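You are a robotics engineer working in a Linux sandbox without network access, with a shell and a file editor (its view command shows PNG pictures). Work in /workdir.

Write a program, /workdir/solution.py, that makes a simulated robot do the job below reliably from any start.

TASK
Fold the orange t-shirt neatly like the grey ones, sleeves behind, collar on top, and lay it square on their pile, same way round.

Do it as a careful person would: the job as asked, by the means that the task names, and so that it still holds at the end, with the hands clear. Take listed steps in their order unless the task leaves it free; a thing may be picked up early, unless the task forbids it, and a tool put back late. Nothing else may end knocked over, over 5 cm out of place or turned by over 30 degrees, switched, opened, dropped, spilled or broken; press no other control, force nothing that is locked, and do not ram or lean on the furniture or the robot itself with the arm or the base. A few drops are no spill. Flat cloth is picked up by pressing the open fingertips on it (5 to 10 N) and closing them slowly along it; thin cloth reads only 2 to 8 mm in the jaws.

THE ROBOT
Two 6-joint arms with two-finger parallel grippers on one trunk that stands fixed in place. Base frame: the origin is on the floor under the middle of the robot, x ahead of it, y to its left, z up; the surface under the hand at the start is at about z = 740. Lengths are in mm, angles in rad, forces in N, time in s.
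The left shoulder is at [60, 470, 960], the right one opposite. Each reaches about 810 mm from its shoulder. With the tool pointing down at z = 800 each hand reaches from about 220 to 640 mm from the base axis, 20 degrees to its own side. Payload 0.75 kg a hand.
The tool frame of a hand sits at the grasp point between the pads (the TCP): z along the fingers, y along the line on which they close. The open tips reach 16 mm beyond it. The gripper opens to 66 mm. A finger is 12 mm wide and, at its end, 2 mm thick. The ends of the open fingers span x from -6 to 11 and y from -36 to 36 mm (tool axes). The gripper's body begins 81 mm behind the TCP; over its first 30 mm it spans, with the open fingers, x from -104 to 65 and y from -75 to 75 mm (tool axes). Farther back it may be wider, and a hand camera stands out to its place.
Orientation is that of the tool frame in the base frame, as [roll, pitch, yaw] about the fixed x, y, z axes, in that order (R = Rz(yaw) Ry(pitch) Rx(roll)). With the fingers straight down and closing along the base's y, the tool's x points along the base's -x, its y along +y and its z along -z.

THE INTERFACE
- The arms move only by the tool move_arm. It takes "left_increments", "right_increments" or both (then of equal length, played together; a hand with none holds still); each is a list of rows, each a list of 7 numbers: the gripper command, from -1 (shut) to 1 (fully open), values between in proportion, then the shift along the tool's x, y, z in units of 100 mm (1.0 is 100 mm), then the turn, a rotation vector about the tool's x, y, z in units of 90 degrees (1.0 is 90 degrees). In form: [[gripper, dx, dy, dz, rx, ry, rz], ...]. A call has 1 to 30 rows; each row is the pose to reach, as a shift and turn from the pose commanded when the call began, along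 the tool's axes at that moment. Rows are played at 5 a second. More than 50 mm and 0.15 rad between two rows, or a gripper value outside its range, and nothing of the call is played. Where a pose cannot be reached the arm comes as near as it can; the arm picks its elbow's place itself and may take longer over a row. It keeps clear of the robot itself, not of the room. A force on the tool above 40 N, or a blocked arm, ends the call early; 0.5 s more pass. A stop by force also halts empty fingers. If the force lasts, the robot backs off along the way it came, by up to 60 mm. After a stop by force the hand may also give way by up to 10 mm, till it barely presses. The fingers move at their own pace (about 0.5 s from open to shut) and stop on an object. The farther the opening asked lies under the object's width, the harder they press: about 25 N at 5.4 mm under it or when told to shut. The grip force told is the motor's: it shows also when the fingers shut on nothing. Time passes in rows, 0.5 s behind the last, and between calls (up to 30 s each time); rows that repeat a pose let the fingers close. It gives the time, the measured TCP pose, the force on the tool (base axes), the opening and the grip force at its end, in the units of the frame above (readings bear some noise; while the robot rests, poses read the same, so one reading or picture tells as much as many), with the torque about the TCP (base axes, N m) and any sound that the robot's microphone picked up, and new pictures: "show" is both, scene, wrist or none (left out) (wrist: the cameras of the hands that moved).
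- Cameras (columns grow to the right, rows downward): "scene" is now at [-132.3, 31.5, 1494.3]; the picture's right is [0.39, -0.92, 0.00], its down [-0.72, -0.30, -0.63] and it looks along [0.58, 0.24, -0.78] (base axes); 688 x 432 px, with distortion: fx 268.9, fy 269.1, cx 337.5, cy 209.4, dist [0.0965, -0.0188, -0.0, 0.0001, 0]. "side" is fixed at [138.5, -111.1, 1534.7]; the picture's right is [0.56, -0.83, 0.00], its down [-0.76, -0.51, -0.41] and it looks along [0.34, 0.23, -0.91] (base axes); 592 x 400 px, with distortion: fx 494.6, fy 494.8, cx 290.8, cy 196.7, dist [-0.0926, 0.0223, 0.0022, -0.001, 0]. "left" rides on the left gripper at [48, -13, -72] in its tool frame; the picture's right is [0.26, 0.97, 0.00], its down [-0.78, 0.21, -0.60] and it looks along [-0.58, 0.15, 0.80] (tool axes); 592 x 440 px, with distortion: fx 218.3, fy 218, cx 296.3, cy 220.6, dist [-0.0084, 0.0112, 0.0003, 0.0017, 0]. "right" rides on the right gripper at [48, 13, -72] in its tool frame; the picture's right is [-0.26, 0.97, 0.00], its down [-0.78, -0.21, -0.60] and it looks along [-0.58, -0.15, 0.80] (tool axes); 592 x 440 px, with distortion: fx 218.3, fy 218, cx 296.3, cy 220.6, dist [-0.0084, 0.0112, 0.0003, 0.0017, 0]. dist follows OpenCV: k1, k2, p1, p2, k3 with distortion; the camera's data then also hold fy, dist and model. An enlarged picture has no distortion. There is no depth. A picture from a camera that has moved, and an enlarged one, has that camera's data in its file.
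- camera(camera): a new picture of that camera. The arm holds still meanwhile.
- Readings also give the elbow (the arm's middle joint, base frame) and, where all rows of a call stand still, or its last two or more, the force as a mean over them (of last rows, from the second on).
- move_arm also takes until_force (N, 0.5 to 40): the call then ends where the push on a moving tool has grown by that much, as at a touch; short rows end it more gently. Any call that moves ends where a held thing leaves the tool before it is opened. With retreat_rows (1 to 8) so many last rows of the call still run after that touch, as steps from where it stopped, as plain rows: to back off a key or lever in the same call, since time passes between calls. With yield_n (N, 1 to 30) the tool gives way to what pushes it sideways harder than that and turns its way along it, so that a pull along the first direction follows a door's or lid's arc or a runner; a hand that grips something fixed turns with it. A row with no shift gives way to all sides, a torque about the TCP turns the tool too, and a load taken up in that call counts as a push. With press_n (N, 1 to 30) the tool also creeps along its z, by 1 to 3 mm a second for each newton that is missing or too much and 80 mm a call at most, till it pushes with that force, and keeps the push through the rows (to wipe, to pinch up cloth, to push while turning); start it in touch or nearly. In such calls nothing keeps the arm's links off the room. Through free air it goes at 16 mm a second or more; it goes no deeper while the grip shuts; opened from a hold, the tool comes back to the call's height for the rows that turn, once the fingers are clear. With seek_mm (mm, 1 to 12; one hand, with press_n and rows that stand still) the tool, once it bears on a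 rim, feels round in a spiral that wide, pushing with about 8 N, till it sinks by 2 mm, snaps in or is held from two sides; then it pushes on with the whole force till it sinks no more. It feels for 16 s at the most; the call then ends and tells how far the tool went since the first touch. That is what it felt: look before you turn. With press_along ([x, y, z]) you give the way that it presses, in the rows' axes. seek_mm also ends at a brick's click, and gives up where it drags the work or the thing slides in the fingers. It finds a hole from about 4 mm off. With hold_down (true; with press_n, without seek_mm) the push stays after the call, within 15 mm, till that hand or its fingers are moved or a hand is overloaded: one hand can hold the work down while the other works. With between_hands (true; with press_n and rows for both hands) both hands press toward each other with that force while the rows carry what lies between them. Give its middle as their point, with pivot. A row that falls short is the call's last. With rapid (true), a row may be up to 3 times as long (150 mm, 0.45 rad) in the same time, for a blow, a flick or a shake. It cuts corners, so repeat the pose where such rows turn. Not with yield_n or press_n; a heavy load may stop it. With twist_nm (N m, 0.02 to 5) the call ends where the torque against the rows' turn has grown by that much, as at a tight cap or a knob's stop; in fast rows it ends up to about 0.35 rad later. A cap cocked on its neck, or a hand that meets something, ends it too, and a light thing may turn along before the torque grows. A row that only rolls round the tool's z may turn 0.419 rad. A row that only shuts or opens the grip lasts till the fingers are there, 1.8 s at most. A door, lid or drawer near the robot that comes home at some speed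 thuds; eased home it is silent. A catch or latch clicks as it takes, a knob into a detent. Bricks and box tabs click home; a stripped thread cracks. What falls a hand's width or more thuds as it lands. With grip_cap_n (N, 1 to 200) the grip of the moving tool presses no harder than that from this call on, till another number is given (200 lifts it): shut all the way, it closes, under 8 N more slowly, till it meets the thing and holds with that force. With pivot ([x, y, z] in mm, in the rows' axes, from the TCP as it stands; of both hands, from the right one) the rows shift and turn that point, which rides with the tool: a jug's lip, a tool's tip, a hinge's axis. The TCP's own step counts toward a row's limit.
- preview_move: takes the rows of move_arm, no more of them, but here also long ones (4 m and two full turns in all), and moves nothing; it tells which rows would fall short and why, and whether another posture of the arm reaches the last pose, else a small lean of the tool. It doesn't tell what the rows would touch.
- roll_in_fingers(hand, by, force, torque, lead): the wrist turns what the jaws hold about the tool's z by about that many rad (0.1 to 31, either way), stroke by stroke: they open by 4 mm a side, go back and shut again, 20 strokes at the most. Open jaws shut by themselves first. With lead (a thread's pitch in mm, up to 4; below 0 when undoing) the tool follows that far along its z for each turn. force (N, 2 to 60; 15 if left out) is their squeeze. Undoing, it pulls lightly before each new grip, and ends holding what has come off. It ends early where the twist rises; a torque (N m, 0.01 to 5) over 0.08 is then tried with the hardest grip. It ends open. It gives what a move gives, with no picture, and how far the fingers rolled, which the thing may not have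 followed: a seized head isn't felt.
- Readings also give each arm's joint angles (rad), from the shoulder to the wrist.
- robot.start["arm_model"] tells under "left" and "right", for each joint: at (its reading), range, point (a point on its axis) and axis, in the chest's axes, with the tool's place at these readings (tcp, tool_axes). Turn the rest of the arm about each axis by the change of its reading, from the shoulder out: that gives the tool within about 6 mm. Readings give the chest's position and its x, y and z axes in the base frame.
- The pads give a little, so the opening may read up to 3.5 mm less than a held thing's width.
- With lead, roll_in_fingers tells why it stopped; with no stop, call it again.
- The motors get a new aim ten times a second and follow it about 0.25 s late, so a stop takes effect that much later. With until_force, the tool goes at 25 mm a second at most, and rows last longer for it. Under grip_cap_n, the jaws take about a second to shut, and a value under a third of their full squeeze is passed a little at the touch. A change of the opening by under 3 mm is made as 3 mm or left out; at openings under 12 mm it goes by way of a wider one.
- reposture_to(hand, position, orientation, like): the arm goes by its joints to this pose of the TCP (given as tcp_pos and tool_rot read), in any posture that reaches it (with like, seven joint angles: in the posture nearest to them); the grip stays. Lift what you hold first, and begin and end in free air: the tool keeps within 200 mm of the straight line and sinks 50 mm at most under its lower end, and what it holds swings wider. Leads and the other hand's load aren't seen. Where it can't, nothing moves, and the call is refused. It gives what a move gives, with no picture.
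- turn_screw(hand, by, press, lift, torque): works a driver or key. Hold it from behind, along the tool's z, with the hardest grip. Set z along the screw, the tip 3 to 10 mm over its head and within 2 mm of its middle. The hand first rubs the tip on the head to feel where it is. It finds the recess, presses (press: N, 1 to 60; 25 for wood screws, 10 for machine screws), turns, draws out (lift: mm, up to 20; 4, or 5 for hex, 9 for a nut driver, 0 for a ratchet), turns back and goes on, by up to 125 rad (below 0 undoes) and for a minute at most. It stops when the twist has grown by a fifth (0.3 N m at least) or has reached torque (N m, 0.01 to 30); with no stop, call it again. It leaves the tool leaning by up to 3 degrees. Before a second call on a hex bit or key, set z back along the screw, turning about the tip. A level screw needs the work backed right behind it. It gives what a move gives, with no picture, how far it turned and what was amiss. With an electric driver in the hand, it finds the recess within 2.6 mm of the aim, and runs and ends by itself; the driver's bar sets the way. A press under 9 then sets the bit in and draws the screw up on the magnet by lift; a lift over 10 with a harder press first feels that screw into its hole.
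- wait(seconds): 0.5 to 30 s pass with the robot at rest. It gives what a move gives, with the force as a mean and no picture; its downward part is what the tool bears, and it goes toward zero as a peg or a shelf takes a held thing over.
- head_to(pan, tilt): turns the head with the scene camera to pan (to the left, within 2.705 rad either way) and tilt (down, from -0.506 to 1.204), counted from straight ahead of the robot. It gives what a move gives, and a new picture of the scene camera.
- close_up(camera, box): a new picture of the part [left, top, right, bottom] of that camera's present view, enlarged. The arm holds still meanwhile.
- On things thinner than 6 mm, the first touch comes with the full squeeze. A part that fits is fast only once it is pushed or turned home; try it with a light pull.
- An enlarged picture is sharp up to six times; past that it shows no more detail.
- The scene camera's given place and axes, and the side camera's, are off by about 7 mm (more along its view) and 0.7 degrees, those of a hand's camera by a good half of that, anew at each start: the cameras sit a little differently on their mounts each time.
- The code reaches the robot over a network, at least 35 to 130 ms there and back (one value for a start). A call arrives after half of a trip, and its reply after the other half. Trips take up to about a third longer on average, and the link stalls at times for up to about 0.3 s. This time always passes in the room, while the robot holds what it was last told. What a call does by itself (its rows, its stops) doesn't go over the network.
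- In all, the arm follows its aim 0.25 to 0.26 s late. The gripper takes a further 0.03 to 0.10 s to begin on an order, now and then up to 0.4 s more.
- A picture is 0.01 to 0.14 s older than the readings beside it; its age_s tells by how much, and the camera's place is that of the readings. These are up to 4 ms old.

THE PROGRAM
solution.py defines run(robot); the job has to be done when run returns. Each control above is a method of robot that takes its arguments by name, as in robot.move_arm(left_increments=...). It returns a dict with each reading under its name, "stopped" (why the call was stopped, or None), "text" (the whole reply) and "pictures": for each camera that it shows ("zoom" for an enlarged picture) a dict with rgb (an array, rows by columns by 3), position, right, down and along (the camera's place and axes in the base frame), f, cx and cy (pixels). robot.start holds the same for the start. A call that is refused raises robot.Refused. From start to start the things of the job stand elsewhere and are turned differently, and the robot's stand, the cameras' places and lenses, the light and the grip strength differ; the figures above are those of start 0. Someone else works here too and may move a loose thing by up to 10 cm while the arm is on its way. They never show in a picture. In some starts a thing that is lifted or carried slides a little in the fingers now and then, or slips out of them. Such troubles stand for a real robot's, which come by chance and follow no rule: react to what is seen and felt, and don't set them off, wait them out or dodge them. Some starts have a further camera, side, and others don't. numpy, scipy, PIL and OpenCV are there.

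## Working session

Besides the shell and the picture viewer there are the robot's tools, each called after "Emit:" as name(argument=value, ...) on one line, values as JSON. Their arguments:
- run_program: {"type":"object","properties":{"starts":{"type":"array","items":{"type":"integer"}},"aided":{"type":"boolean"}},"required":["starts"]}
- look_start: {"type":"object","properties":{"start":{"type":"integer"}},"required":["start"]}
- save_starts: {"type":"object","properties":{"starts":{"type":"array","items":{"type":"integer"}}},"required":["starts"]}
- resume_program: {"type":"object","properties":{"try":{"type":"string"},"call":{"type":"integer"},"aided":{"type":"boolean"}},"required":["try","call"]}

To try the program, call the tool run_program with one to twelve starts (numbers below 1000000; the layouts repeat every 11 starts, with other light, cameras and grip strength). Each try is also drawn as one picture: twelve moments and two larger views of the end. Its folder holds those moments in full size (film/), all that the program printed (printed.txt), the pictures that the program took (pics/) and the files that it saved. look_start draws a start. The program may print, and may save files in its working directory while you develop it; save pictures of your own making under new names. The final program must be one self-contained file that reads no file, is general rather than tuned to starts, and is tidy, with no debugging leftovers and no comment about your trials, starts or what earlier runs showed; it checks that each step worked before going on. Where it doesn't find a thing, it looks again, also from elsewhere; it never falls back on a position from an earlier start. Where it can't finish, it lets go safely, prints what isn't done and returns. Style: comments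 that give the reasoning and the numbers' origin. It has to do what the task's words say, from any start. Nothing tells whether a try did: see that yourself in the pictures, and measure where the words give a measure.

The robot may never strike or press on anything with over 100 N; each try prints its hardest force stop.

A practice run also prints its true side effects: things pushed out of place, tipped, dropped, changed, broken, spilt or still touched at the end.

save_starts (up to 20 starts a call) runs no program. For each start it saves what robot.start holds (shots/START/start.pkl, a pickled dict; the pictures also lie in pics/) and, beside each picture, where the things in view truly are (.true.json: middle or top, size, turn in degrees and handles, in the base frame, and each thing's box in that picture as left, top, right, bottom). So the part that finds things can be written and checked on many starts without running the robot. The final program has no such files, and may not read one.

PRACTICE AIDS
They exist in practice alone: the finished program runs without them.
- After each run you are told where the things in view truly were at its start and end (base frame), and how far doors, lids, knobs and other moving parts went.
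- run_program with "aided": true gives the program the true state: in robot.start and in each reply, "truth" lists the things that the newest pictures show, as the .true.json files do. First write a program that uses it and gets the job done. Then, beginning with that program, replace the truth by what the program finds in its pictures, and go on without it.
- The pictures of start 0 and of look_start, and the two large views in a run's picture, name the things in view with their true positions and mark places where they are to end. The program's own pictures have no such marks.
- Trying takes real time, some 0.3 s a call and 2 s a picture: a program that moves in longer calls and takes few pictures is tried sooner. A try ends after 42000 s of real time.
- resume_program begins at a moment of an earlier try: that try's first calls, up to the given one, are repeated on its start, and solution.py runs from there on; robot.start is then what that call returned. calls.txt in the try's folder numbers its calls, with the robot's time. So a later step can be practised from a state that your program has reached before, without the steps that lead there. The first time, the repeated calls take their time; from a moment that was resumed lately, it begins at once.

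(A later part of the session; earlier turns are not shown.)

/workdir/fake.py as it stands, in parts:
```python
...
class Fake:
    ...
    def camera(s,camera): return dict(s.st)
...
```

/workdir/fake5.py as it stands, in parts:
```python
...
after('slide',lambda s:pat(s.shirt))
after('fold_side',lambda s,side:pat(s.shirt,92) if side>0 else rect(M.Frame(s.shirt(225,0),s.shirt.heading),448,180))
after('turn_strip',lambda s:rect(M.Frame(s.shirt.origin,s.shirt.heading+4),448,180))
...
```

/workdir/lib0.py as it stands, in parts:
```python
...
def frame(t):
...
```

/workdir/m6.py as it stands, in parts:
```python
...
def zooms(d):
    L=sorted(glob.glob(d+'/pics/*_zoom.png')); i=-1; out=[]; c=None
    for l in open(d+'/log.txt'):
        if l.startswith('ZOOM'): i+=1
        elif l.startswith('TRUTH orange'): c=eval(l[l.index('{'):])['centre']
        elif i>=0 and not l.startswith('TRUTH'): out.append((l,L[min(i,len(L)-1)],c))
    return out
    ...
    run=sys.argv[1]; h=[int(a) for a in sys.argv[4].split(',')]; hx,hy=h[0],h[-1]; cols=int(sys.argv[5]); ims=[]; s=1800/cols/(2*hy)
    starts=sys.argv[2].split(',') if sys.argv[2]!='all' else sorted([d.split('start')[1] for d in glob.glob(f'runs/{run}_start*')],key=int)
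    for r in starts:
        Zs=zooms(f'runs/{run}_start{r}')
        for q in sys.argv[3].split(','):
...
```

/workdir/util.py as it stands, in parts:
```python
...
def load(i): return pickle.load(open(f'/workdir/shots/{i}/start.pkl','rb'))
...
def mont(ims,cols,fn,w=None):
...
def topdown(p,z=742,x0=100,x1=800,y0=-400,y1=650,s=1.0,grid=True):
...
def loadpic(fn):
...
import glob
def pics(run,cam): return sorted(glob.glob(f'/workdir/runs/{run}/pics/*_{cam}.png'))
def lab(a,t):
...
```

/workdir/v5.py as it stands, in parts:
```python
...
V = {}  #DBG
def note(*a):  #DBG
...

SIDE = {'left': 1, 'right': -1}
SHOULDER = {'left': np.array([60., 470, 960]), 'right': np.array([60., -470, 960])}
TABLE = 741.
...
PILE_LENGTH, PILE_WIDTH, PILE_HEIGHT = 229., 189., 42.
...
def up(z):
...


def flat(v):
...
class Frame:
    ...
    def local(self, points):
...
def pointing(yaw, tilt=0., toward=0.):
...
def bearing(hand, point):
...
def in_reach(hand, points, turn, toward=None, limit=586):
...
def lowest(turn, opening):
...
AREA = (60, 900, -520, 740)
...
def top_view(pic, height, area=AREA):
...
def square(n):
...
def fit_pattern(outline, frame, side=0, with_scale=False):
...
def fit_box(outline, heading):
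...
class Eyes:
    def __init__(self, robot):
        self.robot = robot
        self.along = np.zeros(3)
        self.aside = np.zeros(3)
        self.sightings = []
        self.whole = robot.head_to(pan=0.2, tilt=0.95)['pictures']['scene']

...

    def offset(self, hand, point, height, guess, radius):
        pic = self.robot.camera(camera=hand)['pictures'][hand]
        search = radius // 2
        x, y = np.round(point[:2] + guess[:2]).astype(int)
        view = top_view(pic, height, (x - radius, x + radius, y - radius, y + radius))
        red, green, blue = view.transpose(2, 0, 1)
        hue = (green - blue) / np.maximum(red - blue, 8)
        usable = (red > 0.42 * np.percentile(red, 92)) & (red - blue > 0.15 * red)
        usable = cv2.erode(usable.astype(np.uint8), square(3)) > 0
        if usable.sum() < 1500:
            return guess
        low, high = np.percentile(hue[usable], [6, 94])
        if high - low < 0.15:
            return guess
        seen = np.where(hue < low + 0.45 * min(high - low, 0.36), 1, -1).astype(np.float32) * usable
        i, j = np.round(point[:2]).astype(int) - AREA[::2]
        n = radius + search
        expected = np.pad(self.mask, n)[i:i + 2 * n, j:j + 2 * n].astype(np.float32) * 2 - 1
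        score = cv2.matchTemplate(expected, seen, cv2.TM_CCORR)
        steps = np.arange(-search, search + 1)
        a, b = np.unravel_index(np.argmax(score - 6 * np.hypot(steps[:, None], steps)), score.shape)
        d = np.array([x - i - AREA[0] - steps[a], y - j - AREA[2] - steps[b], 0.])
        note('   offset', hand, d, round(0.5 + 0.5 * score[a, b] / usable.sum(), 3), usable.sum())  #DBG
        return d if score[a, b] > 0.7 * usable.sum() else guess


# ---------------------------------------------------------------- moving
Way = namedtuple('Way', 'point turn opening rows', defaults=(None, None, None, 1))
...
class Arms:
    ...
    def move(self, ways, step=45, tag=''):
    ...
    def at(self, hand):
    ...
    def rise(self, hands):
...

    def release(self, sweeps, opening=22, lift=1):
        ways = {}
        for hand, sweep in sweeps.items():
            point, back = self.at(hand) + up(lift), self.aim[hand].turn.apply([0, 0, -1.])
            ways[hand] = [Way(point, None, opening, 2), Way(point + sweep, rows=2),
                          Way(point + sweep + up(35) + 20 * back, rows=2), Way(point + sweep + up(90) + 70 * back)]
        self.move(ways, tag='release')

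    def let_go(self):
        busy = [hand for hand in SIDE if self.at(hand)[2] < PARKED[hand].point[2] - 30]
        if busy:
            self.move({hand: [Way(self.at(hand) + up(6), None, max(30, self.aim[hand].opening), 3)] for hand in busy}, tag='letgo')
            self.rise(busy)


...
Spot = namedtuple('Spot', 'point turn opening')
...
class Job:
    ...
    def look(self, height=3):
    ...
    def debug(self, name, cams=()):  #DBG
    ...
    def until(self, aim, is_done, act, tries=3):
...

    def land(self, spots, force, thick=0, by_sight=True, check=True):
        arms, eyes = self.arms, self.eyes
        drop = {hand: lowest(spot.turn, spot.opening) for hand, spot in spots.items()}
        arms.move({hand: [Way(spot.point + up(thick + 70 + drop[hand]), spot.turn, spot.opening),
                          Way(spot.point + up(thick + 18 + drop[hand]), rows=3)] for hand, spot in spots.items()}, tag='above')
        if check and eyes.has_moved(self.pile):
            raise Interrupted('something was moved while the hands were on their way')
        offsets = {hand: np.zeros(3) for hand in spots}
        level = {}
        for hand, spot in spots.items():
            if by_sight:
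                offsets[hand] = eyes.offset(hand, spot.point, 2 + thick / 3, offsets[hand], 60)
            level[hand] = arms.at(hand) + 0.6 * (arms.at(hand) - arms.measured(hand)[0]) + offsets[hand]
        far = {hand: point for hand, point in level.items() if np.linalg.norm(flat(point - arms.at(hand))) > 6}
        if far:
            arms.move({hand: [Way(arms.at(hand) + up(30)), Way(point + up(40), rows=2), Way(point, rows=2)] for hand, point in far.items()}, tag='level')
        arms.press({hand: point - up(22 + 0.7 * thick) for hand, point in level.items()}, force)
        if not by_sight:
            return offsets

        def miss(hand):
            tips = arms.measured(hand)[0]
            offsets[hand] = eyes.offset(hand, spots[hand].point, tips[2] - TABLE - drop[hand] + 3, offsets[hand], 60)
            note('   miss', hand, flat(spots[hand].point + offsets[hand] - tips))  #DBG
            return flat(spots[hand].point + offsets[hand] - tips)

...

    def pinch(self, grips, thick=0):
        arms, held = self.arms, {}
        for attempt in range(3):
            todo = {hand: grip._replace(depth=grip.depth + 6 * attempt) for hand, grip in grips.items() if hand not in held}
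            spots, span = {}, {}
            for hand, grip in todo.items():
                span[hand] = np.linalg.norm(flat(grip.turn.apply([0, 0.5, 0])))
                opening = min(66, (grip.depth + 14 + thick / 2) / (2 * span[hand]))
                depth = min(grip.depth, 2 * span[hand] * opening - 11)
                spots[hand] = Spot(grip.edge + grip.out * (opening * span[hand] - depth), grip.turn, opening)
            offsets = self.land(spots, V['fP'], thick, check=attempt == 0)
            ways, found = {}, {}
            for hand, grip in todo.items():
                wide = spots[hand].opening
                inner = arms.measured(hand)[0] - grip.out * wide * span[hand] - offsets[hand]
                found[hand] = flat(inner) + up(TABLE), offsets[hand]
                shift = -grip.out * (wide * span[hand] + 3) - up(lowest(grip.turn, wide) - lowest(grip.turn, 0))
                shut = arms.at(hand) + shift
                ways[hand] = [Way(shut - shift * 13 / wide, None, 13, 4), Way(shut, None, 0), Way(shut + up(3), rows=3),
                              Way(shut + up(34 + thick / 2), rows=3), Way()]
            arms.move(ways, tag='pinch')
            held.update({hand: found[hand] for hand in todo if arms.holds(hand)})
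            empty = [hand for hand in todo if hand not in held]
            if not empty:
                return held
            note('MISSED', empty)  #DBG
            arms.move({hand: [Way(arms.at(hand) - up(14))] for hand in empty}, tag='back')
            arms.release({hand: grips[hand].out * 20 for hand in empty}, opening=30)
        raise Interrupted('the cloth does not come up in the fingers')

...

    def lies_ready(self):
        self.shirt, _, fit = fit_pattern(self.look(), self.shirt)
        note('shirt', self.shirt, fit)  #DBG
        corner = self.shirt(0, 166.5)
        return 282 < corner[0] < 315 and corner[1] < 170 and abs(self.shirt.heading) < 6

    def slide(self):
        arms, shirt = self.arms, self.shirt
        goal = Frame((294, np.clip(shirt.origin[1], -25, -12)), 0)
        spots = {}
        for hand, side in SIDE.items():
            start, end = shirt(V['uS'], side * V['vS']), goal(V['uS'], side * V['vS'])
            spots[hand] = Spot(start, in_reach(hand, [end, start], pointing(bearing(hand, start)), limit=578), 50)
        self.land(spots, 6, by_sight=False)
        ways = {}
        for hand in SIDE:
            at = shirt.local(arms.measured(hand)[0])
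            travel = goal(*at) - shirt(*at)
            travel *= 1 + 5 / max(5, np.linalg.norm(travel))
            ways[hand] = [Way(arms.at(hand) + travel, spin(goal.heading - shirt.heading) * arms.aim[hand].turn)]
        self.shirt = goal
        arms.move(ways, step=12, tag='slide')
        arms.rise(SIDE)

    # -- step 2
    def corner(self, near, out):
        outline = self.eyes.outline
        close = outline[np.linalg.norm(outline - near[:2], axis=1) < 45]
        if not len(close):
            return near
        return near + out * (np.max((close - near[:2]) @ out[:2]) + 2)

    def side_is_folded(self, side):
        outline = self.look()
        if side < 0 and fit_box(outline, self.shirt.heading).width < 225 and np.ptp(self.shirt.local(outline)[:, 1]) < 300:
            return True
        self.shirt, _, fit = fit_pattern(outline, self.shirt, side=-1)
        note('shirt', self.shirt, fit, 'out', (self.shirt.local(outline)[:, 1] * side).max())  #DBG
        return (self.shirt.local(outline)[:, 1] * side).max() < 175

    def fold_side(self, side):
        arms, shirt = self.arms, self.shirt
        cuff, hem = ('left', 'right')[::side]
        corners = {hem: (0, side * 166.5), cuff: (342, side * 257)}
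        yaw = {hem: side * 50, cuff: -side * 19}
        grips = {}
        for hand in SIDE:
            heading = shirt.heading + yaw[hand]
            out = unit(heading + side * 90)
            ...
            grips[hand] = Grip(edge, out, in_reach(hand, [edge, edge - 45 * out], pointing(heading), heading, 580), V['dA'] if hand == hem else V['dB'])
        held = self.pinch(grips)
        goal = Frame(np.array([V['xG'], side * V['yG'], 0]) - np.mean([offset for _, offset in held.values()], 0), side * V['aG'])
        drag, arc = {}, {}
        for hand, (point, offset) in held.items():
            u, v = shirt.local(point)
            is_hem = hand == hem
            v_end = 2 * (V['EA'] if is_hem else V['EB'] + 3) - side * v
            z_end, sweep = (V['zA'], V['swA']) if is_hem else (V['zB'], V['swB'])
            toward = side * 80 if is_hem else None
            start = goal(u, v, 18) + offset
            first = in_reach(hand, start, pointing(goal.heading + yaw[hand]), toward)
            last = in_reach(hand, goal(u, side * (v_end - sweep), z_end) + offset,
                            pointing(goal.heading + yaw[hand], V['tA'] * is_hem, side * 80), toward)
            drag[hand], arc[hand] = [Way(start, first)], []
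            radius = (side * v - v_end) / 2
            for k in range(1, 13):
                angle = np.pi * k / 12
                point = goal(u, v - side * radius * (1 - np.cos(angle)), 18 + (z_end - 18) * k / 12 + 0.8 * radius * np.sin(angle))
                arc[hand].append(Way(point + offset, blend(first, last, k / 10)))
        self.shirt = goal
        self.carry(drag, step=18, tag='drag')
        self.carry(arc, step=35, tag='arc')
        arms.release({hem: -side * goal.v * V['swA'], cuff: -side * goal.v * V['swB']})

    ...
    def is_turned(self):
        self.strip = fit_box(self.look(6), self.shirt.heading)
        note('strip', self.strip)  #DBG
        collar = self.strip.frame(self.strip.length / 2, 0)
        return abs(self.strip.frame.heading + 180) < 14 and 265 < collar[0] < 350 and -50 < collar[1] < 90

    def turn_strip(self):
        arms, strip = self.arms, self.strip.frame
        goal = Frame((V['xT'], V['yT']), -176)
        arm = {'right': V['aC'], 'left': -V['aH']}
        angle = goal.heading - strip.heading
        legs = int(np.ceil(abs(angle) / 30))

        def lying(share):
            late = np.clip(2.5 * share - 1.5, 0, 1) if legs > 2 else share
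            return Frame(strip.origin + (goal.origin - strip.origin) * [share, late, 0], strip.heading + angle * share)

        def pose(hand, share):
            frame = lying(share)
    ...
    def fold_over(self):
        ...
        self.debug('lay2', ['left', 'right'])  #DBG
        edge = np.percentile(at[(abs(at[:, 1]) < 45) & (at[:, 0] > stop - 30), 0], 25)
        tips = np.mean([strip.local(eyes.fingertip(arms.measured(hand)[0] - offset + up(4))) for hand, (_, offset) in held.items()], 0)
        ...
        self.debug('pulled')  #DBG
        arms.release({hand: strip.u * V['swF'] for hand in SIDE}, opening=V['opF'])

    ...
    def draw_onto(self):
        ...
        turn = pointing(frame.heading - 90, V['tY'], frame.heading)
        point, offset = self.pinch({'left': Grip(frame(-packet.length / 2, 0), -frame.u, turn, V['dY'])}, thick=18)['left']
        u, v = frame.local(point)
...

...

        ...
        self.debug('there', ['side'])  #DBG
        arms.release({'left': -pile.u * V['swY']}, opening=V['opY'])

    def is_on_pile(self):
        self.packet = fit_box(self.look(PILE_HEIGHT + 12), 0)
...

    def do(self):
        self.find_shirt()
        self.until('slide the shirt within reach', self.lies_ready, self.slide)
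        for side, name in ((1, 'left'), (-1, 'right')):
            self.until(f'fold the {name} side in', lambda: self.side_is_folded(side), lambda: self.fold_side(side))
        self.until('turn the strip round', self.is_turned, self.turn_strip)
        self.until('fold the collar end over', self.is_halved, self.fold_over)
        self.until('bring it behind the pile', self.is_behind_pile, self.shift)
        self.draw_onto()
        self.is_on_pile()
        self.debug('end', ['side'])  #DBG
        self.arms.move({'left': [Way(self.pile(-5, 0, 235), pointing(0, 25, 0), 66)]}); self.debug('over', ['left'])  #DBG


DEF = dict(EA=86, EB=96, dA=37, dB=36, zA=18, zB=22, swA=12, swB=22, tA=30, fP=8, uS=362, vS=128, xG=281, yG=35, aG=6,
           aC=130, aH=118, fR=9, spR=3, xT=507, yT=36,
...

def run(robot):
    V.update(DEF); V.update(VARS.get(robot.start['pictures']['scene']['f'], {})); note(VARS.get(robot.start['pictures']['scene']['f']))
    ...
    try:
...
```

Emit:
save_starts(starts=[142,143,144,145,146,147,148,149,150,151,152,153,154,155,156,157,158,159,160,161])

```text
shots/142: start.pkl, pics/000_scene.true.json, pics/000_right.true.json, pics/000_left.true.json, pics/000_side.true.json
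shots/143: start.pkl, pics/000_scene.true.json, pics/000_right.true.json, pics/000_left.true.json, pics/000_side.true.json
shots/144: start.pkl, pics/000_scene.true.json, pics/000_right.true.json, pics/000_left.true.json, pics/000_side.true.json
shots/145: start.pkl, pics/000_scene.true.json, pics/000_right.true.json, pics/000_left.true.json, pics/000_side.true.json
shots/146: start.pkl, pics/000_scene.true.json, pics/000_right.true.json, pics/000_left.true.json, pics/000_side.true.json
shots/147: start.pkl, pics/000_scene.true.json, pics/000_right.true.json, pics/000_left.true.json, pics/000_side.true.json
shots/148: start.pkl, pics/000_scene.true.json, pics/000_right.true.json, pics/000_left.true.json, pics/000_side.true.json
shots/149: start.pkl, pics/000_scene.true.json, pics/000_right.true.json, pics/000_left.true.json, pics/000_side.true.json
shots/150: start.pkl, pics/000_scene.true.json, pics/000_right.true.json, pics/000_left.true.json, pics/000_side.true.json
shots/151: start.pkl, pics/000_scene.true.json, pics/000_right.true.json, pics/000_left.true.json, pics/000_side.true.json
shots/152: start.pkl, pics/000_scene.true.json, pics/000_right.true.json, pics/000_left.true.json, pics/000_side.true.json
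shots/153: start.pkl, pics/000_scene.true.json, pics/000_right.true.json, pics/000_left.true.json, pics/000_side.true.json
shots/154: start.pkl, pics/000_scene.true.json, pics/000_right.true.json, pics/000_left.true.json, pics/000_side.true.json
shots/155: start.pkl, pics/000_scene.true.json, pics/000_right.true.json, pics/000_left.true.json, pics/000_side.true.json
shots/156: start.pkl, pics/000_scene.true.json, pics/000_right.true.json, pics/000_left.true.json, pics/000_side.true.json
shots/157: start.pkl, pics/000_scene.true.json, pics/000_right.true.json, pics/000_left.true.json, pics/000_side.true.json
shots/158: start.pkl, pics/000_scene.true.json, pics/000_right.true.json, pics/000_left.true.json, pics/000_side.true.json
shots/159: start.pkl, pics/000_scene.true.json, pics/000_right.true.json, pics/000_left.true.json, pics/000_side.true.json
shots/160: start.pkl, pics/000_scene.true.json, pics/000_right.true.json, pics/000_left.true.json, pics/000_side.true.json
shots/161: start.pkl, pics/000_scene.true.json, pics/000_right.true.json, pics/000_left.true.json, pics/000_side.true.json
```

```bash
cd /workdir && cp v5.py v6.py && python3 - <<'EOF'
import re
s=open('v6.py').read()
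def rep(a,b,n=1):
    global s
    assert s.count(a)>=1,a
    s=s.replace(a,b) if n==0 else s.replace(a,b,n)
def between(a,b,new):
    global s
    i=s.index(a); j=s.index(b,i); s=s[:i]+new+s[j:]

# release with a path of sweeps
between("    def release(self, sweeps","    def let_go",'''    def release(self, sweeps, opening=22, lift=1):
        ways = {}
        for hand, legs in sweeps.items():
            point, back = self.at(hand) + up(lift), self.aim[hand].turn.apply([0, 0, -1.])
            ways[hand] = [Way(point, None, opening, 2)]
            for leg in legs:
                point = point + leg
                ways[hand].append(Way(point, rows=2))
            ways[hand] += [Way(), Way(point + up(35) + 20 * back, rows=2), Way(point + up(90) + 70 * back)]
        self.move(ways, tag='release')

''')
rep("arms.release({hand: grips[hand].out * 20 for hand in empty}, opening=30)","arms.release({hand: [grips[hand].out * 20] for hand in empty}, opening=30)")

# offset: search always about zero
between("    def offset(self, hand","# ---------------------------------------------------------------- moving",'''    def offset(self, hand, point, height, otherwise):
        pic = self.robot.camera(camera=hand)['pictures'][hand]
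        radius, search = 60, 32
        x, y = np.round(point[:2]).astype(int)
        view = top_view(pic, height, (x - radius, x + radius, y - radius, y + radius))
        red, green, blue = view.transpose(2, 0, 1)
        hue = (green - blue) / np.maximum(red - blue, 8)
        usable = (red > 0.42 * np.percentile(red, 92)) & (red - blue > 0.15 * red)
        usable = cv2.erode(usable.astype(np.uint8), square(3)) > 0
        if usable.sum() < 1500:
            return otherwise
        low, high = np.percentile(hue[usable], [6, 94])
        if high - low < 0.15:
            return otherwise
        seen = np.where(hue < low + 0.45 * min(high - low, 0.36), 1, -1).astype(np.float32) * usable
        i, j, n = x - AREA[0], y - AREA[2], radius + search
        expected = np.pad(self.mask, n)[i:i + 2 * n, j:j + 2 * n].astype(np.float32) * 2 - 1
        score = cv2.matchTemplate(expected, seen, cv2.TM_CCORR)
        steps = np.arange(-search, search + 1)
        a, b = np.unravel_index(np.argmax(score - 6 * np.hypot(steps[:, None], steps)), score.shape)
        d = np.array([-steps[a], -steps[b], 0.])
        note('   offset', hand, d, round(0.5 + 0.5 * score[a, b] / usable.sum(), 3), usable.sum())  #DBG
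        return d if score[a, b] > 0.7 * usable.sum() else otherwise


''')
rep("def land(self, spots, force, thick=0, by_sight=True, check=True):","def land(self, spots, force, thick=0, by_sight=True, check=True, only=None):")
rep("""        level = {}
        for hand, spot in spots.items():
            if by_sight:
                offsets[hand] = eyes.offset(hand, spot.point, 2 + thick / 3, offsets[hand], 60)
""","""
        def sight(hand, height):
            offset = eyes.offset(hand, spots[hand].point, height, offsets[hand])
            offsets[hand] = offset if only is None else only * (only @ offset)

        level = {}
        for hand, spot in spots.items():
            if by_sight:
                sight(hand, 2 + thick / 3)
""")
rep("offsets[hand] = eyes.offset(hand, spots[hand].point, tips[2] - TABLE - drop[hand] + 3, offsets[hand], 60)","sight(hand, tips[2] - TABLE - drop[hand] + 3)")
rep("def pinch(self, grips, thick=0):","def pinch(self, grips, thick=0, only=None):")
rep("self.land(spots, V['fP'], thick, check=attempt == 0)","self.land(spots, V['fP'] if thick < 10 else V['fY'], thick, check=attempt == 0, only=only)")
rep("up(lowest(grip.turn, wide) - lowest(grip.turn, 0))","up(lowest(grip.turn, wide) - lowest(grip.turn, 0) - (V['rise'] if thick > 10 else 0))")

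between("    def lies_ready(self):","    # -- step 2",'''    def lies_ready(self):
        self.shirt, _, fit = fit_pattern(self.look(), self.shirt)
        self.first = 1 if self.shirt(170, 0)[1] < 0 else -1
        note('shirt', self.shirt, fit, self.first)  #DBG
        return self.shirt(0, self.first * 166.5)[0] > 274

    def slide(self):
        arms, shirt = self.arms, self.shirt
        travel = shirt.u * max(25, V['xS'] - shirt(0, self.first * 166.5)[0])
        spots = {}
        for hand, side in SIDE.items():
            for u, v in ((362, 128), (355, 160), (345, 190), (325, 215), (290, 195), (250, 140), (200, 140)):
                start = shirt(u, side * v)
                if np.linalg.norm(flat(start + travel - SHOULDER[hand])) < 705:
                    break
            spots[hand] = Spot(start, in_reach(hand, [start + travel, start], pointing(bearing(hand, start)), limit=578), 50)
        self.land(spots, 6, by_sight=False)
        self.shirt = Frame(shirt.origin + travel, shirt.heading)
        arms.move({hand: [Way(arms.at(hand) + travel + 5 * shirt.u), Way()] for hand in SIDE}, step=12, tag='slide')
        arms.rise(SIDE)

''')
between("    def side_is_folded","    def fold_side",'''    def side_is_folded(self, side):
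        outline = self.look()
        if fit_box(outline, self.shirt.heading).width < 235 and np.ptp(self.shirt.local(outline)[:, 1]) < 300:
            return True
        self.shirt, _, fit = fit_pattern(outline, self.shirt, side=-self.first)
        note('shirt', self.shirt, fit, 'out', (self.shirt.local(outline)[:, 1] * side).max())  #DBG
        return (self.shirt.local(outline)[:, 1] * side).max() < 175

''')
rep("z_end, sweep = (V['zA'], V['swA']) if is_hem else (V['zB'], V['swB'])","z_end, sweep = (V['zA'], V['swA']) if is_hem else (V['zB'] + V['z2'] * (side != self.first), V['swB'])")
rep("arms.release({hem: -side * goal.v * V['swA'], cuff: -side * goal.v * V['swB']})",
    "inward = -side * goal.v\n        arms.release({hem: [inward * V['swA'] / 2] * 2, cuff: [inward * V['swB'], (inward - goal.u) * V['swB2']]})")

rep("return abs(self.strip.frame.heading + 180) < 14 and 265 < collar[0] < 350 and -50 < collar[1] < 90",
    "return abs(abs(self.strip.frame.heading) - 180) < 14 and 262 < collar[0] < 350 and abs(collar[1]) < 90")
rep("""        goal = Frame((V['xT'], V['yT']), -176)
        arm = {'right': V['aC'], 'left': -V['aH']}
""","""        way = -self.first
        goal = Frame((V['xT'], -way * V['yT']), way * V['aT'])
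        arm = {hand: V['aC'] if side == way else -V['aH'] for hand, side in SIDE.items()}
""")
rep("late = np.clip(2.5 * share - 1.5, 0, 1) if legs > 2 else share","late = np.clip(2.5 * share - (1.5 if way < 0 else 0.2), 0, 1) if legs > 2 else share")
rep("arms.release({hand: strip.u * V['swF'] for hand in SIDE}, opening=V['opF'])","arms.release({hand: [strip.u * V['swF'] / 2] * 2 for hand in SIDE}, opening=V['opF'])")
rep("thick=18)['left']","thick=18, only=frame.u)['left']")
rep("arms.release({'left': -pile.u * V['swY']}, opening=V['opY'])","arms.release({'left': [-pile.u * V['swY']]}, opening=V['opY'])")
between("        for side, name in ((1, 'left')","        self.until('turn the strip",'''        for side in (self.first, -self.first):
            self.until('fold a side in', lambda: self.side_is_folded(side), lambda: self.fold_side(side))
''')
between("        self.until('bring it behind","        self.debug('end', ['side'])  #DBG\n        self.arms.move",'''        self.until('lay it on the pile', self.is_on_pile, self.put_on_pile)
''')
between("    def is_on_pile(self):","    def do(self):",'''    def put_on_pile(self):
        self.until('bring it behind the pile', self.is_behind_pile, self.shift)
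        self.draw_onto()

    def is_on_pile(self):
        if self.pile is None:
            return False
        self.packet = fit_box(self.look(PILE_HEIGHT + 12), 0)
        note('placed', self.packet, self.pile.local(self.packet.frame.origin), self.packet.frame.heading - self.pile.heading)  #DBG
        return np.linalg.norm(self.pile.local(self.packet.frame.origin)) < 100

''')
between("DEF = dict(","def run(robot)",'''DEF = dict(EA=90, EB=97, dA=37, dB=36, zA=16, zB=15, z2=6, swA=30, swB=24, swB2=22, tA=30, fP=8, xS=292, xG=281, yG=48, aG=6,
           aC=130, aH=118, fR=9, spR=3, xT=503, yT=32, aT=179,
           vF=69, tO=30, tS=5, dS=38, xb=240, hF=180, hP=180, slope=0.9, ovF=22, short=30, zF=27, tF=20, swF=38, opF=26,
           uM=0, opM=66, fM=6, uB=290, tY=10, dY=42, fY=7, rise=4, rY=10, hY=55, zY=18, ovY=-14, pY=1, tC=15, tE=-5, swY=28, opY=32)
VARS = {}


''')
open('v6.py','w').write(s)
EOF
cat > setv.py <<'EOF'
import re,sys
from util import load
def setv(mod,variants):
    d={load(i)['pictures']['scene']['f']:v for i,v in variants.items()}
    assert len(d)==len(variants)
    s=open(mod).read(); s=re.sub(r'(?m)^VARS = .*$','VARS = '+repr(d),s); open(mod,'w').write(s); open('solution.py','w').write(s)
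EOF
python3 - <<'EOF'
from setv import setv
setv('v6.py',{134:{},135:{},136:{},
137:dict(dB=29,dA=31,swF=50,ovF=15),
138:dict(zB=10,zA=11,zF=22,swF=30,ovF=15),
139:dict(swA=45,swB=30,swB2=30,hF=210,hP=210),
140:dict(tA=45,swA=20,tF=35,tE=-20),
141:dict(EA=94,EB=100,dS=33,dY=34),
142:dict(dB=29,dA=31,tF=35,swF=50,ovF=15,dY=52),
143:dict(zB=22,zA=22,hY=40,swY=40),
144:dict(aH=135,xT=495,yT=45,opF=18,opY=22),
145:dict(zB=10,zA=11,swA=45,hP=120,zY=10)})
EOF
sed -e "s/after('fold_side',lambda s,side:pat(s.shirt,92) if side>0 else/after('fold_side',lambda s,side:np.array([s.shirt(u,side*min(side*v,92))[:2] for u,v in M.PATTERN]) if side==s.first else/" fake5.py > fake6.py; python3 fake6.py v6 0,1,2,3,4,5,6,7,8,9,10,139,144
```

```text
0 148 ['   grasp 52.00000000000023 back -39.36092699745327 hem 271.44646561673665 [550.4 -29.5 741']
1 149 ['   grasp 52.00000000000005 back -39.36092699745327 hem 271.4464656167369 [550.4 -29.5 741.']
2 149 ['   grasp 52.00000000000009 back -40.00461727390035 hem 270.80277534028977 [549.6  36.1 741']
3 148 ['   grasp 52.00000000000017 back -39.36092699745327 hem 271.4464656167367 [550.4 -29.5 741.']
4 149 ['   grasp 52.000000000000256 back -39.36092699745327 hem 271.44646561673665 [550.4 -29.5 74']
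5 148 ['   grasp 52.00000000000006 back -39.36092699745327 hem 271.4464656167369 [550.4 -29.5 741.']
6 149 ['   grasp 52.00000000000018 back -39.36092699745327 hem 271.4464656167367 [550.4 -29.5 741.']
7 148 ['   grasp 52.000000000000014 back -40.00461727390035 hem 270.80277534028977 [549.6  36.1 74']
8 148 ['   grasp 51.99999999999993 back -40.00461727390035 hem 270.8027753402899 [549.6  36.1 741.']
9 148 ['   grasp 52.00000000000012 back -39.36092699745327 hem 271.4464656167369 [550.4 -29.5 741.']
10 147 ['   grasp 52.00000000000017 back -39.36092699745327 hem 271.4464656167367 [550.4 -29.5 741.']
139 148 ['   grasp 51.999999999999986 back -40.00461727390035 hem 244.1730278166388 [523.1  33.8 741']
144 149 ['   grasp 52.00000000000006 back -31.349948229469838 hem 279.4574443847203 [550.4 -42.1 741']
```

Emit:
run_program(starts=[134,135,136,137,138,139,140,141,142,143,144,145])

```text
start 134: the program ran to its end; ended at 192 s after 121 calls; force stops 0; side effects: none; picture: runs/016_start134/film.png
truly, at the start (base frame, mm): orange t-shirt middle [445.0, -40.0, 742.0], its own corners (two of the hem, then the upper outer ends) [[223.0, -219.0, 742.0], [205.0, 114.0, 742.0], [546.0, 219.0, 743.0], [574.0, -285.0, 743.0]], the middle of its top edge [648.0, -28.0, 742.0], 100% lying open; folded grey t-shirt middle [362.0, 358.0, 771.0], turned -88.0 degrees; folded grey t-shirt middle [373.0, 363.0, 750.0], turned -90.0 degrees
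truly, at the end (base frame, mm): orange t-shirt middle [363.0, 342.0, 794.0], its own corners (two of the hem, then the upper outer ends) [[471.0, 357.0, 790.0], [467.0, 321.0, 795.0], [377.0, 376.0, 804.0], [401.0, 380.0, 792.0]], the middle of its top edge [449.0, 330.0, 796.0], 27% lying open; folded grey t-shirt middle [362.0, 358.0, 771.0], turned -88.0 degrees; folded grey t-shirt middle [373.0, 363.0, 750.0], turned -90.0 degrees

start 135: the program ran to its end; ended at 182 s after 117 calls; force stops 0; side effects: none; picture: runs/016_start135/film.png
truly, at the start (base frame, mm): orange t-shirt middle [428.0, 32.0, 742.0], its own corners (two of the hem, then the upper outer ends) [[190.0, -125.0, 742.0], [204.0, 208.0, 742.0], [554.0, 279.0, 743.0], [532.0, -225.0, 743.0]], the middle of its top edge [631.0, 23.0, 742.0], 100% lying open; folded grey t-shirt middle [332.0, 424.0, 771.0], turned -89.0 degrees; folded grey t-shirt middle [342.0, 427.0, 750.0], turned -92.0 degrees
truly, at the end (base frame, mm): orange t-shirt middle [334.0, 417.0, 794.0], its own corners (two of the hem, then the upper outer ends) [[442.0, 464.0, 793.0], [434.0, 392.0, 798.0], [371.0, 420.0, 786.0], [353.0, 374.0, 797.0]], the middle of its top edge [427.0, 432.0, 788.0], 28% lying open; folded grey t-shirt middle [332.0, 424.0, 771.0], turned -89.0 degrees; folded grey t-shirt middle [342.0, 427.0, 750.0], turned -92.0 degrees

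start 136: the program ran to its end; ended at 183 s after 121 calls; force stops 0; side effects: none; picture: runs/016_start136/film.png
truly, at the start (base frame, mm): orange t-shirt middle [418.0, 38.0, 742.0], its own corners (two of the hem, then the upper outer ends) [[190.0, -133.0, 742.0], [183.0, 200.0, 742.0], [528.0, 293.0, 743.0], [538.0, -212.0, 743.0]], the middle of its top edge [621.0, 42.0, 742.0], 100% lying open; folded grey t-shirt middle [373.0, 429.0, 771.0], turned -87.0 degrees; folded grey t-shirt middle [384.0, 435.0, 750.0], turned -90.0 degrees
truly, at the end (base frame, mm): orange t-shirt middle [346.0, 419.0, 795.0], its own corners (two of the hem, then the upper outer ends) [[467.0, 453.0, 790.0], [471.0, 382.0, 803.0], [352.0, 436.0, 792.0], [293.0, 413.0, 787.0]], the middle of its top edge [424.0, 444.0, 795.0], 29% lying open; folded grey t-shirt middle [373.0, 429.0, 771.0], turned -87.0 degrees; folded grey t-shirt middle [384.0, 435.0, 750.0], turned -90.0 degrees

start 137: the program ran to its end; ended at 183 s after 120 calls; force stops 0; side effects: none; picture: runs/016_start137/film.png
truly, at the start (base frame, mm): orange t-shirt middle [428.0, 31.0, 742.0], its own corners (two of the hem, then the upper outer ends) [[187.0, -121.0, 742.0], [207.0, 211.0, 742.0], [558.0, 275.0, 743.0], [527.0, -228.0, 743.0]], the middle of its top edge [631.0, 18.0, 742.0], 100% lying open; folded grey t-shirt middle [336.0, 409.0, 771.0], turned -91.0 degrees; folded grey t-shirt middle [346.0, 411.0, 750.0], turned -94.0 degrees
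truly, at the end (base frame, mm): orange t-shirt middle [332.0, 402.0, 793.0], its own corners (two of the hem, then the upper outer ends) [[441.0, 455.0, 790.0], [452.0, 388.0, 794.0], [358.0, 425.0, 792.0], [285.0, 439.0, 799.0]], the middle of its top edge [414.0, 421.0, 795.0], 32% lying open; folded grey t-shirt middle [336.0, 409.0, 771.0], turned -91.0 degrees; folded grey t-shirt middle [346.0, 411.0, 750.0], turned -94.0 degrees

start 138: the program ran to its end; ended at 187 s after 129 calls; force stops 0; side effects: none; picture: runs/016_start138/film.png
truly, at the start (base frame, mm): orange t-shirt middle [444.0, 75.0, 742.0], its own corners (two of the hem, then the upper outer ends) [[204.0, -80.0, 742.0], [221.0, 253.0, 742.0], [572.0, 321.0, 743.0], [546.0, -183.0, 743.0]], the middle of its top edge [647.0, 64.0, 742.0], 100% lying open; folded grey t-shirt middle [385.0, 475.0, 771.0], turned -89.0 degrees; folded grey t-shirt middle [395.0, 479.0, 750.0], turned -91.0 degrees
truly, at the end (base frame, mm): orange t-shirt middle [386.0, 478.0, 794.0], its own corners (two of the hem, then the upper outer ends) [[505.0, 501.0, 799.0], [489.0, 417.0, 804.0], [408.0, 520.0, 791.0], [400.0, 460.0, 792.0]], the middle of its top edge [471.0, 499.0, 798.0], 29% lying open; folded grey t-shirt middle [385.0, 475.0, 771.0], turned -89.0 degrees; folded grey t-shirt middle [395.0, 479.0, 750.0], turned -91.0 degrees

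start 139: the program ran to its end; ended at 210 s after 139 calls; force stops 0; side effects: none; picture: runs/016_start139/film.png
truly, at the start (base frame, mm): orange t-shirt middle [418.0, -24.0, 742.0], its own corners (two of the hem, then the upper outer ends) [[184.0, -187.0, 742.0], [189.0, 146.0, 742.0], [537.0, 226.0, 743.0], [529.0, -278.0, 743.0]], the middle of its top edge [621.0, -27.0, 742.0], 100% lying open; folded grey t-shirt middle [342.0, 379.0, 771.0], turned -87.0 degrees; folded grey t-shirt middle [353.0, 384.0, 750.0], turned -90.0 degrees
truly, at the end (base frame, mm): orange t-shirt middle [340.0, 389.0, 794.0], its own corners (two of the hem, then the upper outer ends) [[468.0, 407.0, 793.0], [437.0, 353.0, 791.0], [338.0, 387.0, 788.0], [357.0, 417.0, 793.0]], the middle of its top edge [431.0, 398.0, 798.0], 30% lying open; folded grey t-shirt middle [342.0, 379.0, 771.0], turned -87.0 degrees; folded grey t-shirt middle [353.0, 384.0, 750.0], turned -90.0 degrees

start 140: the program ran to its end; ended at 197 s after 132 calls; force stops 0; side effects: none; picture: runs/016_start140/film.png
truly, at the start (base frame, mm): orange t-shirt middle [455.0, -37.0, 742.0], its own corners (two of the hem, then the upper outer ends) [[222.0, -202.0, 742.0], [225.0, 131.0, 742.0], [572.0, 214.0, 743.0], [568.0, -290.0, 743.0]], the middle of its top edge [658.0, -38.0, 742.0], 100% lying open; folded grey t-shirt middle [345.0, 372.0, 771.0], turned -86.0 degrees; folded grey t-shirt middle [357.0, 378.0, 750.0], turned -89.0 degrees
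truly, at the end (base frame, mm): orange t-shirt middle [334.0, 367.0, 793.0], its own corners (two of the hem, then the upper outer ends) [[458.0, 411.0, 795.0], [463.0, 330.0, 794.0], [320.0, 383.0, 787.0], [354.0, 415.0, 790.0]], the middle of its top edge [414.0, 357.0, 793.0], 30% lying open; folded grey t-shirt middle [345.0, 372.0, 771.0], turned -86.0 degrees; folded grey t-shirt middle [357.0, 378.0, 750.0], turned -89.0 degrees

start 141: the program ran to its end; ended at 195 s after 122 calls; force stops 0; side effects: none; picture: runs/016_start141/film.png
truly, at the start (base frame, mm): orange t-shirt middle [486.0, 80.0, 742.0], its own corners (two of the hem, then the upper outer ends) [[262.0, -96.0, 742.0], [248.0, 236.0, 742.0], [590.0, 337.0, 743.0], [612.0, -167.0, 743.0]], the middle of its top edge [689.0, 89.0, 742.0], 100% lying open; folded grey t-shirt middle [361.0, 460.0, 771.0], turned -86.0 degrees; folded grey t-shirt middle [374.0, 466.0, 750.0], turned -89.0 degrees
truly, at the end (base frame, mm): orange t-shirt middle [349.0, 458.0, 793.0], its own corners (two of the hem, then the upper outer ends) [[474.0, 503.0, 804.0], [470.0, 436.0, 792.0], [382.0, 429.0, 789.0], [325.0, 474.0, 787.0]], the middle of its top edge [433.0, 485.0, 790.0], 31% lying open; folded grey t-shirt middle [361.0, 460.0, 771.0], turned -86.0 degrees; folded grey t-shirt middle [374.0, 466.0, 750.0], turned -89.0 degrees

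start 142: the program ran to its end; ended at 211 s after 138 calls; force stops 0; side effects: none; picture: runs/016_start142/film.png
truly, at the start (base frame, mm): orange t-shirt middle [440.0, -12.0, 742.0], its own corners (two of the hem, then the upper outer ends) [[206.0, -174.0, 742.0], [212.0, 159.0, 742.0], [560.0, 238.0, 743.0], [550.0, -266.0, 743.0]], the middle of its top edge [643.0, -16.0, 742.0], 100% lying open; folded grey t-shirt middle [335.0, 375.0, 771.0], turned -89.0 degrees; folded grey t-shirt middle [345.0, 379.0, 750.0], turned -91.0 degrees
truly, at the end (base frame, mm): orange t-shirt middle [322.0, 366.0, 795.0], its own corners (two of the hem, then the upper outer ends) [[445.0, 364.0, 795.0], [423.0, 314.0, 801.0], [304.0, 321.0, 793.0], [366.0, 410.0, 791.0]], the middle of its top edge [400.0, 347.0, 791.0], 28% lying open; folded grey t-shirt middle [335.0, 375.0, 771.0], turned -89.0 degrees; folded grey t-shirt middle [345.0, 379.0, 750.0], turned -91.0 degrees

start 143: the program ran to its end; ended at 182 s after 122 calls; force stops 0; side effects: none; picture: runs/016_start143/film.png
truly, at the start (base frame, mm): orange t-shirt middle [443.0, 36.0, 742.0], its own corners (two of the hem, then the upper outer ends) [[205.0, -121.0, 742.0], [218.0, 211.0, 742.0], [568.0, 283.0, 743.0], [548.0, -221.0, 743.0]], the middle of its top edge [646.0, 28.0, 742.0], 100% lying open; folded grey t-shirt middle [369.0, 414.0, 771.0], turned -87.0 degrees; folded grey t-shirt middle [380.0, 419.0, 750.0], turned -90.0 degrees
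truly, at the end (base frame, mm): orange t-shirt middle [364.0, 403.0, 793.0], its own corners (two of the hem, then the upper outer ends) [[463.0, 437.0, 790.0], [463.0, 400.0, 795.0], [420.0, 366.0, 791.0], [383.0, 425.0, 787.0]], the middle of its top edge [456.0, 392.0, 802.0], 28% lying open; folded grey t-shirt middle [349.0, 414.0, 771.0], turned -89.0 degrees

start 144: the program ran to its end; ended at 189 s after 119 calls; force stops 0; side effects: none; picture: runs/016_start144/film.png
truly, at the start (base frame, mm): orange t-shirt middle [436.0, 63.0, 742.0], its own corners (two of the hem, then the upper outer ends) [[223.0, -126.0, 742.0], [189.0, 205.0, 742.0], [525.0, 325.0, 743.0], [576.0, -177.0, 743.0]], the middle of its top edge [638.0, 83.0, 742.0], 100% lying open; folded grey t-shirt middle [364.0, 462.0, 771.0], turned -87.0 degrees; folded grey t-shirt middle [375.0, 467.0, 750.0], turned -90.0 degrees
truly, at the end (base frame, mm): orange t-shirt middle [369.0, 459.0, 795.0], its own corners (two of the hem, then the upper outer ends) [[466.0, 520.0, 791.0], [484.0, 459.0, 797.0], [397.0, 392.0, 792.0], [350.0, 465.0, 789.0]], the middle of its top edge [459.0, 464.0, 803.0], 30% lying open; folded grey t-shirt middle [364.0, 462.0, 771.0], turned -87.0 degrees; folded grey t-shirt middle [375.0, 467.0, 750.0], turned -90.0 degrees

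start 145: the program ran to its end; ended at 196 s after 123 calls; force stops 0; side effects: none; picture: runs/016_start145/film.png
truly, at the start (base frame, mm): orange t-shirt middle [445.0, -40.0, 742.0], its own corners (two of the hem, then the upper outer ends) [[223.0, -219.0, 742.0], [205.0, 114.0, 742.0], [546.0, 219.0, 743.0], [574.0, -285.0, 743.0]], the middle of its top edge [648.0, -28.0, 742.0], 100% lying open; folded grey t-shirt middle [362.0, 358.0, 771.0], turned -88.0 degrees; folded grey t-shirt middle [373.0, 363.0, 750.0], turned -90.0 degrees
truly, at the end (base frame, mm): orange t-shirt middle [362.0, 348.0, 793.0], its own corners (two of the hem, then the upper outer ends) [[471.0, 388.0, 794.0], [472.0, 308.0, 794.0], [384.0, 349.0, 787.0], [376.0, 371.0, 786.0]], the middle of its top edge [449.0, 354.0, 787.0], 29% lying open; folded grey t-shirt middle [362.0, 358.0, 771.0], turned -88.0 degrees; folded grey t-shirt middle [373.0, 363.0, 750.0], turned -90.0 degrees
```

```bash
cd /workdir && cat > fin.py <<'EOF'
"""fin.py RUN starts|all out [cols]: final scene zoom rectified at z=803 with the true top grey's outline"""
import sys,re
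from util import *
from m6 import zooms
run=sys.argv[1]
starts=sys.argv[2].split(',') if sys.argv[2]!='all' else sorted([d.split('start')[1] for d in glob.glob(f'runs/{run}_start*')],key=int)
ims=[]; cols=int(sys.argv[4]) if len(sys.argv)>4 else 4
cam=sys.argv[5] if len(sys.argv)>5 else 'zoom'
for r in starts:
    d=f'runs/{run}_start{r}'
    T=[l for l in open(d+'/log.txt') if l.startswith('TRUTH folded')][-2:]
    G=[eval(l[l.index('{'):]) for l in T]; g=max(G,key=lambda a:a['centre'][2]); x,y=g['centre'][:2]
    s=1600/cols/300
    fs=sorted(glob.glob(d+f'/pics/*_{cam}.png'))
    p=loadpic(fs[-2] if cam=='zoom' else fs[-1])
    a=topdown(p,z=803,x0=x-150,x1=x+170,y0=y-150,y1=y+150,s=s,grid=False)
    a=np.clip(a.astype(float)*215/np.percentile(a,97),0,255).astype(np.uint8)
    ims.append(lab(a,r))
mont(ims,cols,sys.argv[3])
EOF
python3 fin.py 016 all /tmp/a.png; for s in $(seq 134 145); do echo "=== $s $(head -1 runs/016_start$s/log.txt)"; grep -E "^(axis|   edge|placed|MISSED|   pinched|CUT|INTERR|GIVEUP)" runs/016_start$s/log.txt | cut -c1-150; done
```

```text
=== 134 {}
axis F(286,21,1.6) 198 181
   edge 269.99010252697207 tips [206.   -6.6] stop 203.19309243251854 rest [33.2  7.2  0. ]
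   pinched at 40.954919966886166 -2.9330399437429606
placed F(379,338,-3.2) 230x192 [ 19.  -14.6] -5.382543571135576
=== 135 {}
axis F(295,-14,-5.1) 189 164
   edge 252.94978772608607 tips [192.8  -0. ] stop 191.9461745037218 rest [28.6  1.   0. ]
   pinched at 41.83387606514296 -1.7783998198803281
placed F(344,423,-1.1) 225x204 [13.6 -0.3] -1.6868854428453863
=== 136 {}
axis F(285,-9,-5.4) 200 152
   edge 273.8590094573562 tips [207.2   2.6] stop 206.35649444880613 rest [37.  -3.5  0. ]
   pinched at 44.65441570186529 -2.719267319353244
placed F(360,421,-5.9) 262x186 [-0.1 -1.1] -8.820969664205187
=== 137 {'dB': 29, 'dA': 31, 'swF': 50, 'ovF': 15}
axis F(288,-9,-5.8) 224 194
   edge 270.8035556300646 tips [195.7   0.3] stop 196.52428550901584 rest [38.6 -3.3  0. ]
   pinched at 40.174145695816605 -1.2774686819681609
placed F(344,407,1.1) 232x220 [13.7 -2. ] 2.4115864838646814
=== 138 {'zB': 10, 'zA': 11, 'zF': 22, 'swF': 30, 'ovF': 15}
axis F(288,-10,-5.1) 200 146
MISSED ['left']
   edge 267.1830720682349 tips [195.1   0.1] stop 190.06150978682317 rest [32.2 -5.   0. ]
   pinched at 41.18331968681696 -1.1471854892625246
placed F(395,482,-0.0) 232x197 [17.4  4.6] -1.1755126137095349
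=== 139 {'swA': 45, 'swB': 30, 'swB2': 30, 'hF': 210, 'hP': 210}
MISSED ['left']
axis F(283,31,2.8) 213 185
   edge 252.22052399445147 tips [179.2   1. ] stop 184.53498219633912 rest [44.7 -0.7  0. ]
   pinched at 42.082781411569755 -4.087070561485259
placed F(359,396,-7.7) 235x214 [13.  17.2] -8.823559273796656
=== 140 {'tA': 45, 'swA': 20, 'tF': 35, 'tE': -20}
axis F(281,28,0.9) 193 189
   edge 283.3498687770665 tips [203.3  -8.7] stop 208.56764748918874 rest [49.4  9.2  0. ]
CUT None ['right hand out of reach, approached as far as the arm can: row 4 (row 4: joint 2 at its end (1 is at the shoulder); short by 7.0 mm and 0.0
CUT None ['right hand out of reach, approached as far as the arm can: row 1 (row 1: joint 2 at its end (1 is at the shoulder); short by 8.0 mm and 0.0
CUT None ['right hand out of reach, approached as far as the arm can: row 4 (row 4: joint 2 at its end (1 is at the shoulder); short by 10.0 mm and 0.
CUT None ['right hand out of reach, approached as far as the arm can: row 2 (row 2: joint 2 at its end (1 is at the shoulder); short by 10.0 mm and 0.
CUT None ['right hand out of reach, approached as far as the arm can: row 1 (row 1: joint 2 at its end (1 is at the shoulder); short by 5.0 mm and 0.0
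CUT None ['right hand out of reach, approached as far as the arm can: row 1 (row 1: joint 2 at its end (1 is at the shoulder); short by 12.0 mm and 0.
CUT None ['right hand out of reach, approached as far as the arm can: row 1 (row 1: joint 2 at its end (1 is at the shoulder); short by 10.0 mm and 0.
   pinched at 43.855186199556954 -1.6370379522529945
placed F(354,369,-3.0) 233x203 [ 7.4 -1.6] -5.265640878739927
=== 141 {'EA': 94, 'EB': 100, 'dS': 33, 'dY': 34}
axis F(280,-32,-1.9) 190 158
   edge 287.3059888378028 tips [220.5   2.9] stop 226.40651876813467 rest [44.3 -2.8  0. ]
CUT None ['left hand out of reach, approached as far as the arm can: row 6 (row 6: joint 2 at its end (1 is at the shoulder); short by 10.0 mm and 0.0
CUT None ['left hand out of reach, approached as far as the arm can: row 1 (row 1: joint 2 at its end (1 is at the shoulder); short by 7.0 mm and 0.03
   pinched at 31.329230554085257 -0.2495245640051567
placed F(366,451,-3.2) 240x206 [11.8 -5.1] -7.177642020519259
=== 142 {'dB': 29, 'dA': 31, 'tF': 35, 'swF': 50, 'ovF': 15, 'dY': 52}
axis F(269,38,-2.4) 173 167
   edge 286.6571064369745 tips [213.7  -2.2] stop 216.78611663251195 rest [36.9 -0.1  0. ]
CUT None ['right hand out of reach, approached as far as the arm can: row 4 (row 4: joint 2 at its end (1 is at the shoulder); short by 13.0 mm and 0.
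CUT None ['right hand out of reach, approached as far as the arm can: row 2 (row 2: joint 2 at its end (1 is at the shoulder); short by 12.0 mm and 0.
CUT None ['right hand out of reach, approached as far as the arm can: row 1 (row 1: joint 2 at its end (1 is at the shoulder); short by 8.0 mm and 0.0
CUT None ['right hand out of reach, approached as far as the arm can: row 1 (row 1: joint 2 at its end (1 is at the shoulder); short by 6.0 mm and 0.0
CUT None ['right hand out of reach, approached as far as the arm can: row 1 (row 1: joint 2 at its end (1 is at the shoulder); short by 16.0 mm and 0.
CUT None ['right hand out of reach, approached as far as the arm can: row 1 (row 1: joint 2 at its end (1 is at the shoulder); short by 13.0 mm and 0.
   pinched at 55.56607971893897 -2.4545965762477153
placed F(332,367,-19.1) 238x201 [-1.5 -7.6] -19.730661417369276
=== 143 {'zB': 22, 'zA': 22, 'hY': 40, 'swY': 40}
axis F(288,-1,-9.1) 212 179
   edge 258.2114797413725 tips [201.3   2.3] stop 197.63440406762896 rest [24.3 -3.9  0. ]
   pinched at 40.91741364992242 -3.0410404842712846
placed F(366,403,-3.6) 219x206 [ 2.3 -4. ] -5.757372186685831
=== 144 {'aH': 135, 'xT': 495, 'yT': 45, 'opF': 18, 'opY': 22}
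axis F(281,-30,-4.8) 207 171
   edge 270.15000159696433 tips [204.2  -3. ] stop 206.62522637362812 rest [35.   3.1  0. ]
   pinched at 40.381385369689326 -1.0015337460710185
placed F(376,463,6.1) 228x209 [17.1  5.9] 3.82196247385863
=== 145 {'zB': 10, 'zA': 11, 'swA': 45, 'hP': 120, 'zY': 10}
axis F(292,23,6.2) 209 165
   edge 262.29538545998844 tips [197.5  -1.2] stop 198.43661069577303 rest [34.5  3.6  0. ]
   pinched at 40.078257048732354 -3.7536230547743443
placed F(379,353,-2.0) 232x207 [16.8 -6.9] -3.770456586550514Traceback (most recent call last):
  File "/workdir/fin.py", line 12, in <module>
    G=[eval(l[l.index('{'):]) for l in T]; g=max(G,key=lambda a:a['centre'][2]); x,y=g['centre'][:2]
                                             ~~~^^^^^^^^^^^^^^^^^^^^^^^^^^^^^^^
ValueError: max() iterable argument is empty
```

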